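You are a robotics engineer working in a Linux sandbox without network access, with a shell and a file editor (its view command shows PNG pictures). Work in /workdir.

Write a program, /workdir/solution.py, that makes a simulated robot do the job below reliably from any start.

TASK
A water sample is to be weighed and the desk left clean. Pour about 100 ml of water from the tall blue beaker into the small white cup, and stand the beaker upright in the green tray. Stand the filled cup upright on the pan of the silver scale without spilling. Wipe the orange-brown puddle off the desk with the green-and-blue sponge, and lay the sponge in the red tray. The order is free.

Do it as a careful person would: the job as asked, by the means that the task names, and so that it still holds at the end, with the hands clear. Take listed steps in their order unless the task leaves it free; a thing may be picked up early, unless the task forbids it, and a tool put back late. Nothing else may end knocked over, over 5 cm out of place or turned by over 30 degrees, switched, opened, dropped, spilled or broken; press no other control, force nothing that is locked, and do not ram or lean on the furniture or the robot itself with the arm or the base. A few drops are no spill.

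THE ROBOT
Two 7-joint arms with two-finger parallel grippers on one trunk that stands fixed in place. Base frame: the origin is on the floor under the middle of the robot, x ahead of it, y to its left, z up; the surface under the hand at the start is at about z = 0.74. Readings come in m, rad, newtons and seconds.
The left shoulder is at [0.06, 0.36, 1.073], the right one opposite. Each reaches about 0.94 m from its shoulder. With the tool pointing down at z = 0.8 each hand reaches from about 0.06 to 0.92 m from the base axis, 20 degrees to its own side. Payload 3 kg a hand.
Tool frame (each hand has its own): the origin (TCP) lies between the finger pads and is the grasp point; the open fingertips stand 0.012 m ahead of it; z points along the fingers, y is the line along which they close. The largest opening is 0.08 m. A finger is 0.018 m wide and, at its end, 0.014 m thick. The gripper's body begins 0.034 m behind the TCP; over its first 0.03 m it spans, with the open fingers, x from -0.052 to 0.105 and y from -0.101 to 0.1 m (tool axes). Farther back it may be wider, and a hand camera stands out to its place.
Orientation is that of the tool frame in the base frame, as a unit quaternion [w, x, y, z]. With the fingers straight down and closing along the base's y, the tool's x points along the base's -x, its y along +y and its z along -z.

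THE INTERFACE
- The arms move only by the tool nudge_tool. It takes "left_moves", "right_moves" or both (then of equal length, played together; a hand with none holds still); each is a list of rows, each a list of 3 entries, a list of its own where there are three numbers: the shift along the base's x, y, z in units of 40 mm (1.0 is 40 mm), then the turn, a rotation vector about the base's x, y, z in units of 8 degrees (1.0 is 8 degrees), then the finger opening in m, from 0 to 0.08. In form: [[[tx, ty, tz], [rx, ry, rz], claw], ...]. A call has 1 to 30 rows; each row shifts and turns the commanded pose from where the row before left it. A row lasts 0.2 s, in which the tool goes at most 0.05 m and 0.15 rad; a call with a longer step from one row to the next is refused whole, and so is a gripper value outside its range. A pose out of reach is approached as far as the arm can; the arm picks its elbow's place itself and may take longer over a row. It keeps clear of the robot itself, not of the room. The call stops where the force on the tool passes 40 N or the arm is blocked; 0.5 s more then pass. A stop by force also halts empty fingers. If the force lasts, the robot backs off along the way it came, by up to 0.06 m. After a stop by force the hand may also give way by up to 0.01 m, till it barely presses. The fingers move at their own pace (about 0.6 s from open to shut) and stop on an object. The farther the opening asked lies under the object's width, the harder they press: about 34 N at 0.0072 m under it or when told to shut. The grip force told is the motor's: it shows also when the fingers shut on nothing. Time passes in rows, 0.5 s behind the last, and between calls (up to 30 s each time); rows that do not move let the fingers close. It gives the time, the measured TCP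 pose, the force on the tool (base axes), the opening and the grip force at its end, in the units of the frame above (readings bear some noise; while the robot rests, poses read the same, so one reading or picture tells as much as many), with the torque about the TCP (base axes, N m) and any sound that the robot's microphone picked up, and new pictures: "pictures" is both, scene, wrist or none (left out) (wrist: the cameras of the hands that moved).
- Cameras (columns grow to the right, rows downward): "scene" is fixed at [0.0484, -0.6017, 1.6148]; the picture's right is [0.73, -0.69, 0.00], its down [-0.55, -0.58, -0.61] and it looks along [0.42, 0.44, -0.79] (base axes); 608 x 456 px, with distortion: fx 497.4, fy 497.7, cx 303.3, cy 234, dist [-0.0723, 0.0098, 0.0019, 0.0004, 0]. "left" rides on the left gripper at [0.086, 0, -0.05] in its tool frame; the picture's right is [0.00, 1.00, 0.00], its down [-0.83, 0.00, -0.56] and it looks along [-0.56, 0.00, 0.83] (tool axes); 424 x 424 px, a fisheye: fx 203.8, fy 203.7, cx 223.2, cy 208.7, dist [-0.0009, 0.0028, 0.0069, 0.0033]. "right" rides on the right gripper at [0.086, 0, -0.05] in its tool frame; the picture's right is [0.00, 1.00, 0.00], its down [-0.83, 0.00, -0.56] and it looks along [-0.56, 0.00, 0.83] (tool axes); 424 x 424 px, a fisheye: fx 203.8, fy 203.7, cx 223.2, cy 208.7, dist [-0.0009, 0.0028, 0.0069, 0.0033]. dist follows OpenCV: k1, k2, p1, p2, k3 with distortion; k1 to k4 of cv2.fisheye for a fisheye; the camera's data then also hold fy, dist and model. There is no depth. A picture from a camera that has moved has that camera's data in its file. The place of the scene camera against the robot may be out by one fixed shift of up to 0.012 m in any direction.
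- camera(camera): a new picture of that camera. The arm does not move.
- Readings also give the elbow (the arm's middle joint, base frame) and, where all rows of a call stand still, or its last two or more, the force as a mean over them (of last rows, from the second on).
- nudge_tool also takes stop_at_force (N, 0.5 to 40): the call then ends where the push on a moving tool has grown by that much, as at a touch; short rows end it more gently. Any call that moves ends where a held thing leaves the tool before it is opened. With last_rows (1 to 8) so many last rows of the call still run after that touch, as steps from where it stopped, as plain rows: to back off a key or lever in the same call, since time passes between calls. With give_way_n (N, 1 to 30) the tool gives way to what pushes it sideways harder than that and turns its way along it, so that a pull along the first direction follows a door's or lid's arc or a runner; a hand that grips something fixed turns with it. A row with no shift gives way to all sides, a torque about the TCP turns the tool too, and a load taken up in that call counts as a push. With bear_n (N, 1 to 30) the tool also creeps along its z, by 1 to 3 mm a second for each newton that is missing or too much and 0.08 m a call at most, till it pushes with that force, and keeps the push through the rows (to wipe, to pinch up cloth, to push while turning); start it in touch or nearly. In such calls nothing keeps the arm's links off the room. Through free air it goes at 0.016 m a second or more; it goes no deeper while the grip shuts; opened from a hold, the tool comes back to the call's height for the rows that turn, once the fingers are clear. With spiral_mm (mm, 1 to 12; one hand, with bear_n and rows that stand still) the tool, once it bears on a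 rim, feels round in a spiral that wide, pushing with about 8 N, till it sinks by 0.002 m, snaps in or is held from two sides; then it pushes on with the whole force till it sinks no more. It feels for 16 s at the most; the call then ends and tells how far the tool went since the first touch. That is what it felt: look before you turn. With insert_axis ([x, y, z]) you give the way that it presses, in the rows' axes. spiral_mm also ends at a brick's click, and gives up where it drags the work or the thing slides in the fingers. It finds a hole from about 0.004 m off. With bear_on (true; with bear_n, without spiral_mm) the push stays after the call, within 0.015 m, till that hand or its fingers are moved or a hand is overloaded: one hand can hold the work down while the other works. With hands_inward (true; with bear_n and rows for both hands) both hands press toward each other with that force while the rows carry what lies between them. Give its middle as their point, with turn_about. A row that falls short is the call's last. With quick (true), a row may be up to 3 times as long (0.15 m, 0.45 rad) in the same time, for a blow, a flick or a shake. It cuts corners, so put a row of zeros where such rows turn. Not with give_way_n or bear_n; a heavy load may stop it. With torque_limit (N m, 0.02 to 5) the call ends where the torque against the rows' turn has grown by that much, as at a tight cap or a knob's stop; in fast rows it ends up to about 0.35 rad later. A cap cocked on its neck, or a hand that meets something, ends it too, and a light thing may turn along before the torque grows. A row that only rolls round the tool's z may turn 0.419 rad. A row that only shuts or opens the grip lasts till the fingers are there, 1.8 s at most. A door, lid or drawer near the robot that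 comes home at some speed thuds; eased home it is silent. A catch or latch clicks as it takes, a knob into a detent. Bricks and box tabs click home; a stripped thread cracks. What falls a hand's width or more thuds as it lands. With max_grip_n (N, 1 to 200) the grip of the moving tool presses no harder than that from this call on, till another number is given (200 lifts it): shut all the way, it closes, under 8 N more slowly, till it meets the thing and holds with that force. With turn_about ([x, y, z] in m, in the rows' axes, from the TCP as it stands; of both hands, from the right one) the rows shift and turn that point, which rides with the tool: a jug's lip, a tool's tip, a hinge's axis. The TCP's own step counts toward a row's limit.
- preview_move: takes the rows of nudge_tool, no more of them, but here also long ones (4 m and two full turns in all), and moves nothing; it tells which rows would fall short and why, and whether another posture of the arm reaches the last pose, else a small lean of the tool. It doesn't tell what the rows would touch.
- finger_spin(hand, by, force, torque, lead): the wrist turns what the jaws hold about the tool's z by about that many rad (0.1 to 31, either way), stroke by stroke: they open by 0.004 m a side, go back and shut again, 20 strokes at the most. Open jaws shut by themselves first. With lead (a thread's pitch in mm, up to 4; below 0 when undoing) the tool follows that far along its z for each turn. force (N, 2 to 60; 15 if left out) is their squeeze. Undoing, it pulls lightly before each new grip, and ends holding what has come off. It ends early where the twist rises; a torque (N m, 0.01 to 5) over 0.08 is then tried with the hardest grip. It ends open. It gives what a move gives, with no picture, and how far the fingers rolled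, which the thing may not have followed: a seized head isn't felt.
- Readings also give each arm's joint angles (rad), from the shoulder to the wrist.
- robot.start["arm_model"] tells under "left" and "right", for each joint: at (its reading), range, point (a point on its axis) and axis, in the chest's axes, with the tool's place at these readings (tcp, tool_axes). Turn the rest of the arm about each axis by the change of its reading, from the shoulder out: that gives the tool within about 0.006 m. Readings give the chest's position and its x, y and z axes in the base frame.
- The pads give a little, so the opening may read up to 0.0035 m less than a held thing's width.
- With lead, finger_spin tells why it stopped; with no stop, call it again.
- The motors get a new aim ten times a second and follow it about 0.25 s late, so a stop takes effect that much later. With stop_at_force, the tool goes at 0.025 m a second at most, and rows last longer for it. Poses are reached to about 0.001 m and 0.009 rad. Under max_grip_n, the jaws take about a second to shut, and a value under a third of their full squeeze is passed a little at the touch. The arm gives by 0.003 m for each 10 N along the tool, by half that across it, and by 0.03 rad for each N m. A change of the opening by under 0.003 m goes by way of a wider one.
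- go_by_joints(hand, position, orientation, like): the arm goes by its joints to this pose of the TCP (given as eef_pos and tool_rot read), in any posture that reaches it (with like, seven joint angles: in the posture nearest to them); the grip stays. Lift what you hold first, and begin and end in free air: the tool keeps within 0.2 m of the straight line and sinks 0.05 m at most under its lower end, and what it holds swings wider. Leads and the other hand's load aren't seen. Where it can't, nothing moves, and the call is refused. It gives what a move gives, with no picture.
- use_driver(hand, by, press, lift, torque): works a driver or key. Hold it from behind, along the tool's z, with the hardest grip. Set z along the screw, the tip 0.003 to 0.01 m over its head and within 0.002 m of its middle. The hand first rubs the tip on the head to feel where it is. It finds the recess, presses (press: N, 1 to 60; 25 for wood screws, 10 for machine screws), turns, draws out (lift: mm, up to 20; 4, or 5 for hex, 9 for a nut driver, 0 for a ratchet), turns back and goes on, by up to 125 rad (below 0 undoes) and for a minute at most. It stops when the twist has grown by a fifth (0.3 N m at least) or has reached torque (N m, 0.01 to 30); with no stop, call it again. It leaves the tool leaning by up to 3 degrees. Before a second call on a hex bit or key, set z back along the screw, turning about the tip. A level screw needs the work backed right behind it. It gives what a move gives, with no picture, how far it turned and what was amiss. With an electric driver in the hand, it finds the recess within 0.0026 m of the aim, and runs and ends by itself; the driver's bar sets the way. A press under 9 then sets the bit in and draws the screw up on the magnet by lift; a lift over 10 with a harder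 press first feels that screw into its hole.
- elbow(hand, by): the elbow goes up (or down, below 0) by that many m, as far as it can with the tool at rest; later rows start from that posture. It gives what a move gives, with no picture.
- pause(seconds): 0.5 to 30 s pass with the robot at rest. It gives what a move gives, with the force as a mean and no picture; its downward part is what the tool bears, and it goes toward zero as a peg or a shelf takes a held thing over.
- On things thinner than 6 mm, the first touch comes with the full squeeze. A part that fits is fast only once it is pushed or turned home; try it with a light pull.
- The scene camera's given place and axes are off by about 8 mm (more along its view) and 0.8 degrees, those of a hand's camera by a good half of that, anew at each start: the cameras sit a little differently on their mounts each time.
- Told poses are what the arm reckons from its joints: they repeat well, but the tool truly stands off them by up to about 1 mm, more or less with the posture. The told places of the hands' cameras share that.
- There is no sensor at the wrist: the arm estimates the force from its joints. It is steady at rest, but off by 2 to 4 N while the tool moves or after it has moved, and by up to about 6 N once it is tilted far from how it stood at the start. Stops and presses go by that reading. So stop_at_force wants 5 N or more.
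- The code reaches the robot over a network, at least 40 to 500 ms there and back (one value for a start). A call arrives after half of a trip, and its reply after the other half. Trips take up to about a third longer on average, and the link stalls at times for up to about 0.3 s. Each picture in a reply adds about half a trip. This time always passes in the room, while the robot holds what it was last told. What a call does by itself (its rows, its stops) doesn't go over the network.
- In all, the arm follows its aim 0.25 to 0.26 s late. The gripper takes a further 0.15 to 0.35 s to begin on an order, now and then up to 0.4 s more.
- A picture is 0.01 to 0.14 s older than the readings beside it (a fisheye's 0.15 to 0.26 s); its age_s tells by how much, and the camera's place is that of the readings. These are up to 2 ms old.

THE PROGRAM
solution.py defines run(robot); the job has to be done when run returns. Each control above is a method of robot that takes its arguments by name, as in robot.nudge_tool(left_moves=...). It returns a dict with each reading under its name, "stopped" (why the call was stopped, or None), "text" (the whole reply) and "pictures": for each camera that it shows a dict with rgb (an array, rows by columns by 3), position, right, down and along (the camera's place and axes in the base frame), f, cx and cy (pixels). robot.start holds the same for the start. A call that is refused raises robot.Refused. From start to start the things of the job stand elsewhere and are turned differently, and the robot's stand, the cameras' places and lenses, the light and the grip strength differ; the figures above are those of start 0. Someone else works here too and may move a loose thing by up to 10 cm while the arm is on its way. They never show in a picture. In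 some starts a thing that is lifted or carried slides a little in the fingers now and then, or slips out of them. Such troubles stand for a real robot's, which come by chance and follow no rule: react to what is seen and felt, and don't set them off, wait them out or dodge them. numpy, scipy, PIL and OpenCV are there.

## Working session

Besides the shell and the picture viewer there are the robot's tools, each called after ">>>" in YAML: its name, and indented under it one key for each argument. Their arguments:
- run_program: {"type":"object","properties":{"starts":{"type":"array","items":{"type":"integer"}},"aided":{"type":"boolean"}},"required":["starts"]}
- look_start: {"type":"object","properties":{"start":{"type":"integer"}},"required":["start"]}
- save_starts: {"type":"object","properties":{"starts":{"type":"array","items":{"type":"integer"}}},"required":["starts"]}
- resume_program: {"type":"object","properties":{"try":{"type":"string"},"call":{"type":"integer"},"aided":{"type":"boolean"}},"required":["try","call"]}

Start 0 reads:
t: 0.0
left_eef_pos: [0.6288, 0.1467, 1.0897]
left_tool_rot: [0.0, -0.001, 1.0, 0.0]
left_force: [0.0, 0.0, 0.0]
left_wrist_torque: [0.0, 0.0, 0.0]
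left_gripper_width: 0.0801
left_gripper_force: 0.0
left_joint angles: [0.302, 0.168, 0.061, 1.805, -0.01, 1.169, 0.367]
left_elbow: [0.186, 0.3161, 1.371]
right_eef_pos: [0.4762, -0.2425, 1.1454]
right_tool_rot: [-0.001, 0.001, 1.0, 0.0]
right_force: [0.0, 0.0, 0.0]
right_wrist_torque: [0.0, 0.0, 0.0]
right_gripper_width: 0.0801
right_gripper_force: 0.0
right_joint angles: [0.113, -0.4, 0.141, 2.29, 0.058, 1.25, 0.227]
right_elbow: [0.011, -0.3541, 1.396]
chest position: [-0.0001, -0.0, 1.0731]
chest axes: [[1.0, 0.0004, 0.0], [-0.0004, 1.0, 0.0], [0.0, 0.0, 1.0]]
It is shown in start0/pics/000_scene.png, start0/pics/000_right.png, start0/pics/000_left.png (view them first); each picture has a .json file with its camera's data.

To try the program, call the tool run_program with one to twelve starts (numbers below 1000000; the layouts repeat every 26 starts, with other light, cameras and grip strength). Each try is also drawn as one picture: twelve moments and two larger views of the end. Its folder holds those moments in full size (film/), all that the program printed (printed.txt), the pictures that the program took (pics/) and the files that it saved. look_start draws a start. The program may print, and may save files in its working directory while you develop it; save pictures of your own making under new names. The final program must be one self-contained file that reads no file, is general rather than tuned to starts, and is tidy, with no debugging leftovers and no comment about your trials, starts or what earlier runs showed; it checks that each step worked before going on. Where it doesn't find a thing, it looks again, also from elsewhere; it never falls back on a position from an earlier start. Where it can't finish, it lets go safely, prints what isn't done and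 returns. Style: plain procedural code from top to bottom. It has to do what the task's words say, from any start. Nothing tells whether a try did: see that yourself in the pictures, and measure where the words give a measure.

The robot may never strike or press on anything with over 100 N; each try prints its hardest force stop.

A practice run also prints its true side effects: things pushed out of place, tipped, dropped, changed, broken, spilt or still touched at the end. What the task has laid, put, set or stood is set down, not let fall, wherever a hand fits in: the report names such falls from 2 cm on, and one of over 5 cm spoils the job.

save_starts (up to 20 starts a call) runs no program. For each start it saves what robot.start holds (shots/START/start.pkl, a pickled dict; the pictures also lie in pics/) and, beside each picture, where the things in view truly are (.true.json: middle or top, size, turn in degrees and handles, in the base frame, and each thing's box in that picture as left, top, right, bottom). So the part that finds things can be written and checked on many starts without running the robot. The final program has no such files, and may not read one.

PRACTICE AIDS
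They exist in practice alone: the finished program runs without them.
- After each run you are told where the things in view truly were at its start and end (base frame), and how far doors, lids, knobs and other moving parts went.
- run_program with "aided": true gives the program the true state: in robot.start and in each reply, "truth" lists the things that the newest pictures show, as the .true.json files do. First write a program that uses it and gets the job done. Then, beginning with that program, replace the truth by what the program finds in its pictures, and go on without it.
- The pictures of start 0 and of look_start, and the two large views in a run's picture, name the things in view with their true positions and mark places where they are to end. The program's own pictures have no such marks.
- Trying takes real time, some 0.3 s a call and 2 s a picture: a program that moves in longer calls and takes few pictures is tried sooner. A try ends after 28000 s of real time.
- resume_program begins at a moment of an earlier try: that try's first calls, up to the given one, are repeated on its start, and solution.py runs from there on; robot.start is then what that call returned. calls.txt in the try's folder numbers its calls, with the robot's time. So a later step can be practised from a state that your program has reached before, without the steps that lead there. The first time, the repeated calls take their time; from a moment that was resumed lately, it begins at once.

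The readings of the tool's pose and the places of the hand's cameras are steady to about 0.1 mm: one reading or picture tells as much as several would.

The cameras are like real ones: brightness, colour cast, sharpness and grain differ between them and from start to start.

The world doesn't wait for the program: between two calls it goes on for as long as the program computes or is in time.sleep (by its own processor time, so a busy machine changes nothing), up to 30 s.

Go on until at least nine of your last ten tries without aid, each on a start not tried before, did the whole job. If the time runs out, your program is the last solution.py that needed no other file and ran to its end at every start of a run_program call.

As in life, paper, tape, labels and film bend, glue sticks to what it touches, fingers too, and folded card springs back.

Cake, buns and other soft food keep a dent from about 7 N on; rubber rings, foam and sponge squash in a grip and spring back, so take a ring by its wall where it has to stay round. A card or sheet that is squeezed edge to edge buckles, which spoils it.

```bash
cd /workdir; ls -laR . | head -50; cat start0/pics/*.json; nproc; free -g; python3 -c "import cv2, numpy, scipy; print(cv2.__version__, numpy.__version__, scipy.__version__)"; pip list 2>/dev/null
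```

```text
.:
total 16
drwxr-xr-x  4 agent agent 4096 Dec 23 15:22 .
drwxr-xr-x 22 root  root  4096 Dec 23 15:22 ..
drwxr-xr-x  2 agent agent 4096 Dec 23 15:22 pics
drwxr-xr-x  3 agent agent 4096 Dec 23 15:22 start0

./pics:
total 8
drwxr-xr-x 2 agent agent 4096 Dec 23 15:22 .
drwxr-xr-x 4 agent agent 4096 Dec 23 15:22 ..

./start0:
total 12
drwxr-xr-x 3 agent agent 4096 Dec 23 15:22 .
drwxr-xr-x 4 agent agent 4096 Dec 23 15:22 ..
drwxr-xr-x 2 agent agent 4096 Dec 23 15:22 pics

./start0/pics:
total 872
drwxr-xr-x 2 agent agent   4096 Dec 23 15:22 .
drwxr-xr-x 3 agent agent   4096 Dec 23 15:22 ..
-rw-r--r-- 1 agent agent    268 Jan  1  1970 000_left.json
-rw-r--r-- 1 agent agent 212123 Jan  1  1970 000_left.png
-rw-r--r-- 1 agent agent    271 Jan  1  1970 000_right.json
-rw-r--r-- 1 agent agent 264760 Jan  1  1970 000_right.png
-rw-r--r-- 1 agent agent    276 Jan  1  1970 000_scene.json
-rw-r--r-- 1 agent agent 390595 Jan  1  1970 000_scene.png
{"position": [0.5422, 0.1471, 1.1398], "right": [-0.0008, 1.0, -0.0005], "down": [0.827, 0.0009, 0.5622], "along": [0.5622, -0.0, -0.827], "f": 203.8, "cx": 223.2, "cy": 208.7, "fy": 203.7, "dist": [-0.0009, 0.0028, 0.0069, 0.0033], "model": "fisheye", "age_s": 0.221}{"position": [0.3901, -0.243, 1.195], "right": [0.0018, 1.0, -0.0004], "down": [0.8276, -0.0013, 0.5614], "along": [0.5614, -0.0014, -0.8276], "f": 203.8, "cx": 223.2, "cy": 208.7, "fy": 203.7, "dist": [-0.0009, 0.0028, 0.0069, 0.0033], "model": "fisheye", "age_s": 0.19}{"position": [0.0484, -0.6017, 1.6148], "right": [0.7263, -0.6874, 0.0], "down": [-0.545, -0.5758, -0.6094], "along": [0.4189, 0.4426, -0.7928], "f": 497.4, "cx": 303.3, "cy": 234.0, "fy": 497.7, "dist": [-0.0723, 0.0098, 0.0019, 0.0004, 0], "model": "radial", "age_s": 0.046}2
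               total        used        free      shared  buff/cache   available
Mem:               3           0           3           0           0           3
Swap:              0           0           0
4.12.0 2.3.5 1.16.1
```

View /workdir/start0/pics/000_scene.png

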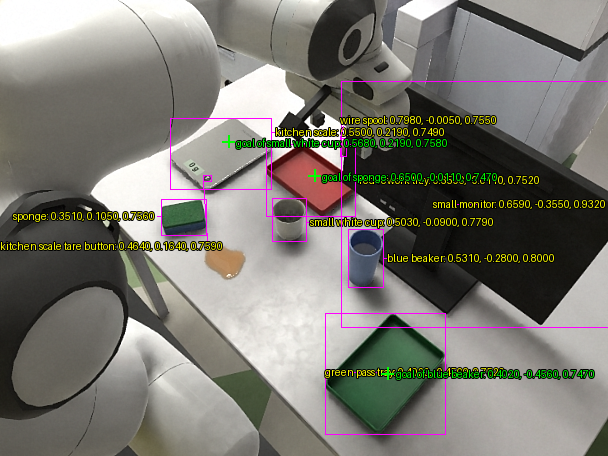

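View /workdir/start0/pics/000_right.png

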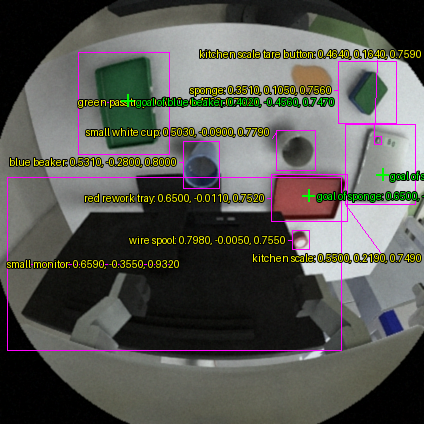

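View /workdir/start0/pics/000_left.png

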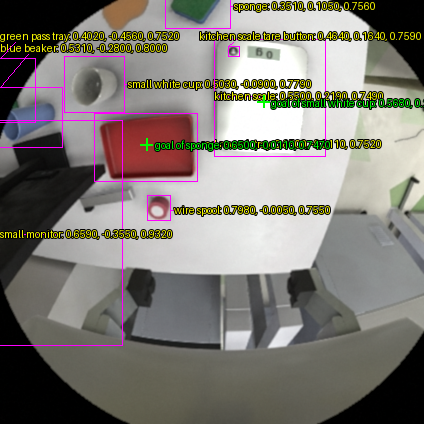

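>>> save_starts:
  starts: [0,1,2,3,4,5,6,7,8,9,10,11,12,13,14,15,16,17,18,19]

```text
shots/0: start.pkl, pics/000_scene.true.json, pics/000_right.true.json, pics/000_left.true.json
shots/1: start.pkl, pics/000_scene.true.json, pics/000_right.true.json, pics/000_left.true.json
shots/2: start.pkl, pics/000_scene.true.json, pics/000_right.true.json, pics/000_left.true.json
shots/3: start.pkl, pics/000_scene.true.json, pics/000_right.true.json, pics/000_left.true.json
shots/4: start.pkl, pics/000_scene.true.json, pics/000_right.true.json, pics/000_left.true.json
shots/5: start.pkl, pics/000_scene.true.json, pics/000_right.true.json, pics/000_left.true.json
shots/6: start.pkl, pics/000_scene.true.json, pics/000_right.true.json, pics/000_left.true.json
shots/7: start.pkl, pics/000_scene.true.json, pics/000_right.true.json, pics/000_left.true.json
shots/8: start.pkl, pics/000_scene.true.json, pics/000_right.true.json, pics/000_left.true.json
shots/9: start.pkl, pics/000_scene.true.json, pics/000_right.true.json, pics/000_left.true.json
shots/10: start.pkl, pics/000_scene.true.json, pics/000_right.true.json, pics/000_left.true.json
shots/11: start.pkl, pics/000_scene.true.json, pics/000_right.true.json, pics/000_left.true.json
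shots/12: start.pkl, pics/000_scene.true.json, pics/000_right.true.json, pics/000_left.true.json
shots/13: start.pkl, pics/000_scene.true.json, pics/000_right.true.json, pics/000_left.true.json
shots/14: start.pkl, pics/000_scene.true.json, pics/000_right.true.json, pics/000_left.true.json
shots/15: start.pkl, pics/000_scene.true.json, pics/000_right.true.json, pics/000_left.true.json
shots/16: start.pkl, pics/000_scene.true.json, pics/000_right.true.json, pics/000_left.true.json
shots/17: start.pkl, pics/000_scene.true.json, pics/000_right.true.json, pics/000_left.true.json
shots/18: start.pkl, pics/000_scene.true.json, pics/000_right.true.json, pics/000_left.true.json
shots/19: start.pkl, pics/000_scene.true.json, pics/000_right.true.json, pics/000_left.true.json
```

>>> save_starts:
  starts: [20,21,22,23,24,25,26,27,28,29,30,31,32,33,34,35,36,37,38,39]

```text
shots/20: start.pkl, pics/000_scene.true.json, pics/000_right.true.json, pics/000_left.true.json
shots/21: start.pkl, pics/000_scene.true.json, pics/000_right.true.json, pics/000_left.true.json
shots/22: start.pkl, pics/000_scene.true.json, pics/000_right.true.json, pics/000_left.true.json
shots/23: start.pkl, pics/000_scene.true.json, pics/000_right.true.json, pics/000_left.true.json
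shots/24: start.pkl, pics/000_scene.true.json, pics/000_right.true.json, pics/000_left.true.json
shots/25: start.pkl, pics/000_scene.true.json, pics/000_right.true.json, pics/000_left.true.json
shots/26: start.pkl, pics/000_scene.true.json, pics/000_right.true.json, pics/000_left.true.json
shots/27: start.pkl, pics/000_scene.true.json, pics/000_right.true.json, pics/000_left.true.json
shots/28: start.pkl, pics/000_scene.true.json, pics/000_right.true.json, pics/000_left.true.json
shots/29: start.pkl, pics/000_scene.true.json, pics/000_right.true.json, pics/000_left.true.json
shots/30: start.pkl, pics/000_scene.true.json, pics/000_right.true.json, pics/000_left.true.json
shots/31: start.pkl, pics/000_scene.true.json, pics/000_right.true.json, pics/000_left.true.json
shots/32: start.pkl, pics/000_scene.true.json, pics/000_right.true.json, pics/000_left.true.json
shots/33: start.pkl, pics/000_scene.true.json, pics/000_right.true.json, pics/000_left.true.json
shots/34: start.pkl, pics/000_scene.true.json, pics/000_right.true.json, pics/000_left.true.json
shots/35: start.pkl, pics/000_scene.true.json, pics/000_right.true.json, pics/000_left.true.json
shots/36: start.pkl, pics/000_scene.true.json, pics/000_right.true.json, pics/000_left.true.json
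shots/37: start.pkl, pics/000_scene.true.json, pics/000_right.true.json, pics/000_left.true.json
shots/38: start.pkl, pics/000_scene.true.json, pics/000_right.true.json, pics/000_left.true.json
shots/39: start.pkl, pics/000_scene.true.json, pics/000_right.true.json, pics/000_left.true.json
```

```bash
cd /workdir; ls shots/0 shots/0/pics; cat shots/0/pics/000_scene.true.json; echo; cat shots/0/pics/000_left.true.json; echo; python3 -c "
import pickle, numpy as np
d=pickle.load(open('shots/0/start.pkl','rb'))
for k,v in d.items():
    if k=='pictures':
        for c,p in v.items():
            print(c,{a:(b if a!='rgb' else b.shape) for a,b in p.items()})
    else: print(k,repr(v))
"
```

```text
shots/0:
pics
start.pkl

shots/0/pics:
000_left.json
000_left.png
000_left.true.json
000_right.json
000_right.png
000_right.true.json
000_scene.json
000_scene.png
000_scene.true.json
{"time_s": 0.0, "things": [{"name": "blue beaker", "centre": [0.531, -0.28, 0.8], "size": [0.066, 0.064, 0.12], "yaw": 72.0, "tilt": 0, "foot_top_z": [0.74, 0.86], "box": [348, 229, 383, 287]}, {"name": "small white cup", "centre": [0.503, -0.09, 0.779], "size": [0.072, 0.07, 0.078], "yaw": 159.0, "tilt": 0, "foot_top_z": [0.74, 0.818], "box": [272, 198, 306, 241]}, {"name": "green pass tray", "centre": [0.402, -0.456, 0.752], "size": [0.2, 0.13, 0.025], "yaw": -179.0, "tilt": 0, "foot_top_z": [0.74, 0.765], "box": [325, 313, 445, 434]}, {"name": "kitchen scale pan", "top": [0.568, 0.219, 0.758], "size": [0.146, 0.14], "yaw": -90.0}, {"name": "sponge", "centre": [0.351, 0.105, 0.756], "corners": [[0.297, 0.102, 0.743], [0.374, 0.056, 0.743], [0.405, 0.108, 0.757], [0.328, 0.154, 0.769]], "top_z": 0.772, "box": [161, 199, 206, 235]}, {"name": "red rework tray", "centre": [0.65, -0.011, 0.752], "size":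 [0.2, 0.13, 0.025], "yaw": 90.0, "tilt": 0, "foot_top_z": [0.74, 0.765], "box": [266, 144, 355, 216]}, {"name": "small monitor", "centre": [0.659, -0.355, 0.932], "size": [0.519, 0.15, 0.384], "yaw": 90.0, "tilt": 0, "foot_top_z": [0.74, 1.124], "box": [341, 81, 623, 327]}, {"name": "kitchen scale", "centre": [0.55, 0.219, 0.749], "size": [0.17, 0.22, 0.018], "yaw": -90.0, "tilt": 0, "foot_top_z": [0.74, 0.758], "box": [170, 118, 271, 189]}, {"name": "kitchen scale tare button", "centre": [0.464, 0.164, 0.759], "handles": [[0.464, 0.164, 0.761]], "moves": "slides", "axis": [0.0, 0.0, -1.0], "now": -0.0, "shut_open": [0.0, 0.002], "box": [203, 175, 211, 181]}, {"name": "wire spool", "centre": [0.798, -0.005, 0.755], "size": [0.05, 0.05, 0.03], "yaw": 90.0, "tilt": 0, "foot_top_z": [0.74, 0.77], "box": [340, 138, 346, 156]}]}
{"time_s": 0.0, "things": [{"name": "blue beaker", "centre": [0.531, -0.28, 0.8], "size": [0.066, 0.064, 0.12], "yaw": 72.0, "tilt": 0, "foot_top_z": [0.74, 0.86], "box": [-5, 87, 62, 147]}, {"name": "small white cup", "centre": [0.503, -0.09, 0.779], "size": [0.072, 0.07, 0.078], "yaw": 159.0, "tilt": 0, "foot_top_z": [0.74, 0.818], "box": [64, 56, 124, 112]}, {"name": "green pass tray", "centre": [0.402, -0.456, 0.752], "size": [0.2, 0.13, 0.025], "yaw": -179.0, "tilt": 0, "foot_top_z": [0.74, 0.765], "box": [-5, 58, 35, 122]}, {"name": "kitchen scale pan", "top": [0.568, 0.219, 0.758], "size": [0.146, 0.14], "yaw": -90.0}, {"name": "sponge", "centre": [0.351, 0.105, 0.756], "corners": [[0.297, 0.102, 0.743], [0.374, 0.056, 0.743], [0.405, 0.108, 0.757], [0.328, 0.154, 0.769]], "top_z": 0.772, "box": [165, -29, 230, 28]}, {"name": "red rework tray", "centre": [0.65, -0.011, 0.752], "size": [0.2, 0.13, 0.025], "yaw": 90.0, "tilt": 0, "foot_top_z": [0.74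, 0.765], "box": [94, 113, 197, 181]}, {"name": "small monitor", "centre": [0.659, -0.355, 0.932], "size": [0.519, 0.15, 0.384], "yaw": 90.0, "tilt": 0, "foot_top_z": [0.74, 1.124], "box": [-10, 120, 122, 345]}, {"name": "kitchen scale", "centre": [0.55, 0.219, 0.749], "size": [0.17, 0.22, 0.018], "yaw": -90.0, "tilt": 0, "foot_top_z": [0.74, 0.758], "box": [214, 39, 325, 156]}, {"name": "kitchen scale tare button", "centre": [0.464, 0.164, 0.759], "handles": [[0.464, 0.164, 0.761]], "moves": "slides", "axis": [0.0, 0.0, -1.0], "now": -0.0, "shut_open": [0.0, 0.002], "box": [228, 46, 239, 56]}, {"name": "wire spool", "centre": [0.798, -0.005, 0.755], "size": [0.05, 0.05, 0.03], "yaw": 90.0, "tilt": 0, "foot_top_z": [0.74, 0.77], "box": [147, 195, 170, 220]}]}
stopped None
text 't: 0.0\nleft_eef_pos: [0.6288, 0.1467, 1.0897]\nleft_tool_rot: [0.0, -0.001, 1.0, 0.0]\nleft_force: [0.0, 0.0, 0.0]\nleft_wrist_torque: [0.0, 0.0, 0.0]\nleft_gripper_width: 0.0801\nleft_gripper_force: 0.0\nleft_joint angles: [0.302, 0.168, 0.061, 1.805, -0.01, 1.169, 0.367]\nleft_elbow: [0.186, 0.3161, 1.371]\nright_eef_pos: [0.4762, -0.2425, 1.1454]\nright_tool_rot: [-0.001, 0.001, 1.0, 0.0]\nright_force: [0.0, 0.0, 0.0]\nright_wrist_torque: [0.0, 0.0, 0.0]\nright_gripper_width: 0.0801\nright_gripper_force: 0.0\nright_joint angles: [0.113, -0.4, 0.141, 2.29, 0.058, 1.25, 0.227]\nright_elbow: [0.011, -0.3541, 1.396]\nchest position: [-0.0001, -0.0, 1.0731]\nchest axes: [[1.0, 0.0004, 0.0], [-0.0004, 1.0, 0.0], [0.0, 0.0, 1.0]]'
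t 0.0
left_eef_pos [0.6288, 0.1467, 1.0897]
left_tool_rot [0.0, -0.001, 1.0, 0.0]
left_force [0.0, 0.0, 0.0]
left_wrist_torque [0.0, 0.0, 0.0]
left_gripper_width 0.0801
left_gripper_force 0.0
left_joint angles [0.302, 0.168, 0.061, 1.805, -0.01, 1.169, 0.367]
left_elbow [0.186, 0.3161, 1.371]
right_eef_pos [0.4762, -0.2425, 1.1454]
right_tool_rot [-0.001, 0.001, 1.0, 0.0]
right_force [0.0, 0.0, 0.0]
right_wrist_torque [0.0, 0.0, 0.0]
right_gripper_width 0.0801
right_gripper_force 0.0
right_joint angles [0.113, -0.4, 0.141, 2.29, 0.058, 1.25, 0.227]
right_elbow [0.011, -0.3541, 1.396]
chest position [-0.0001, -0.0, 1.0731]
chest axes [[1.0, 0.0004, 0.0], [-0.0004, 1.0, 0.0], [0.0, 0.0, 1.0]]
scene {'position': array([ 0.0484, -0.6017,  1.6148]), 'right': array([ 0.7263, -0.6874,  0.    ]), 'down': array([-0.545 , -0.5758, -0.6094]), 'along': array([ 0.4189,  0.4426, -0.7928]), 'f': 497.4, 'cx': 303.3, 'cy': 234.0, 'fy': 497.7, 'dist': array([-0.0723,  0.0098,  0.0019,  0.0004,  0.    ]), 'model': 'radial', 'age_s': 0.046, 'rgb': (456, 608, 3)}
right {'position': array([ 0.3901, -0.243 ,  1.195 ]), 'right': array([ 1.8e-03,  1.0e+00, -4.0e-04]), 'down': array([ 0.8276, -0.0013,  0.5614]), 'along': array([ 0.5614, -0.0014, -0.8276]), 'f': 203.8, 'cx': 223.2, 'cy': 208.7, 'fy': 203.7, 'dist': array([-0.0009,  0.0028,  0.0069,  0.0033]), 'model': 'fisheye', 'age_s': 0.19, 'rgb': (424, 424, 3)}
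left {'position': array([0.5422, 0.1471, 1.1398]), 'right': array([-8.e-04,  1.e+00, -5.e-04]), 'down': array([0.827 , 0.0009, 0.5622]), 'along': array([ 0.5622, -0.    , -0.827 ]), 'f': 203.8, 'cx': 223.2, 'cy': 208.7, 'fy': 203.7, 'dist': array([-0.0009,  0.0028,  0.0069,  0.0033]), 'model': 'fisheye', 'age_s': 0.221, 'rgb': (424, 424, 3)}
arm_model {'left': {'at': [0.30229, 0.16703, 0.06039, 1.80554, -0.01012, 1.16937, 0.36722], 'range': [[-2.86234, 2.86234], [-1.72788, 1.72788], [-2.86234, 2.86234], [0.10472, 3.03687], [-2.86234, 2.86234], [-0.57596, 3.12414], [-3.64774, 2.07694]], 'point': [[0.06, 0.36, 0.0], [0.06, 0.36, 0.0], [0.1101, 0.3444, 0.3116], [0.1862, 0.3154, 0.2979], [0.5466, 0.1782, 0.2239], [0.5466, 0.1782, 0.2239], [0.6288, 0.1466, 0.1169]], 'axis': [[0.0, 0.0, -1.0], [0.2977, 0.9547, 0.0], [-0.1587, 0.0495, -0.9861], [0.3541, 0.9352, -0.01], [-0.8595, 0.3296, 0.3906], [0.3578, 0.9338, -0.0008], [0.0001, 0.0008, 1.0]], 'slides': [False, False, False, False, False, False, False], 'tcp': [0.6288, 0.1465, 0.0169], 'tool_axes': [[-1.0, -0.0014, 0.0001], [-0.0014, 1.0, -0.0008], [-0.0001, -0.0008, -1.0]]}, 'right': {'at': [0.11345, -0.4002, 0.14067, 2.28987, 0.0576, 1.25018, 0.22619], 'range': [[-2.86234, 2.86234], [-1.72788, 1.72788], [-2.86234, 2.86234], [0.10472, 3.03687], [-2.86234, 2.86234], [-0.57596, 3.12414], [-3.64774, 2.07694]], 'point': [[0.06, -0.36, 0.0], [0.06, -0.36, 0.0], [-0.0623, -0.3739, 0.291], [0.0111, -0.3539, 0.3229], [0.3906, -0.2622, 0.2795], [0.3906, -0.2622, 0.2795], [0.4762, -0.2427, 0.1724]], 'axis': [[0.0, 0.0, 1.0], [-0.1131, 0.9936, 0.0], [-0.387, -0.0441, 0.921], [-0.2404, 0.9691, -0.0546], [0.9247, 0.2115, -0.3164], [-0.223, 0.9748, 0.0], [-0.0014, -0.0004, -1.0]], 'slides': [False, False, False, False, False, False, False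], 'tcp': [0.4761, -0.2427, 0.0724], 'tool_axes': [[-1.0, 0.0014, 0.0014], [0.0014, 1.0, -0.0004], [-0.0014, -0.0004, -1.0]]}}
```

```bash
cd /workdir; mkdir -p dev; cat > dev/mont.py <<'E'
import cv2, numpy as np, sys
def mont(ims, cols, out, labels=None):
    h=max(i.shape[0] for i in ims); w=max(i.shape[1] for i in ims)
    rows=(len(ims)+cols-1)//cols
    M=np.zeros((rows*h,cols*w,3),np.uint8)
    for k,i in enumerate(ims):
        i=i.copy()
        if labels: cv2.putText(i,str(labels[k]),(5,20),0,0.7,(0,0,255),2)
        M[k//cols*h:k//cols*h+i.shape[0],k%cols*w:k%cols*w+i.shape[1]]=i
    cv2.imwrite(out,M)
if __name__=='__main__':
    for n,r in enumerate([range(0,9),range(9,18),range(18,27)]):
        mont([cv2.imread(f'shots/{s}/pics/000_scene.png') for s in r],3,f'dev/m{n}.png',list(r))
E
python3 dev/mont.py
```

```text
(no output)
```

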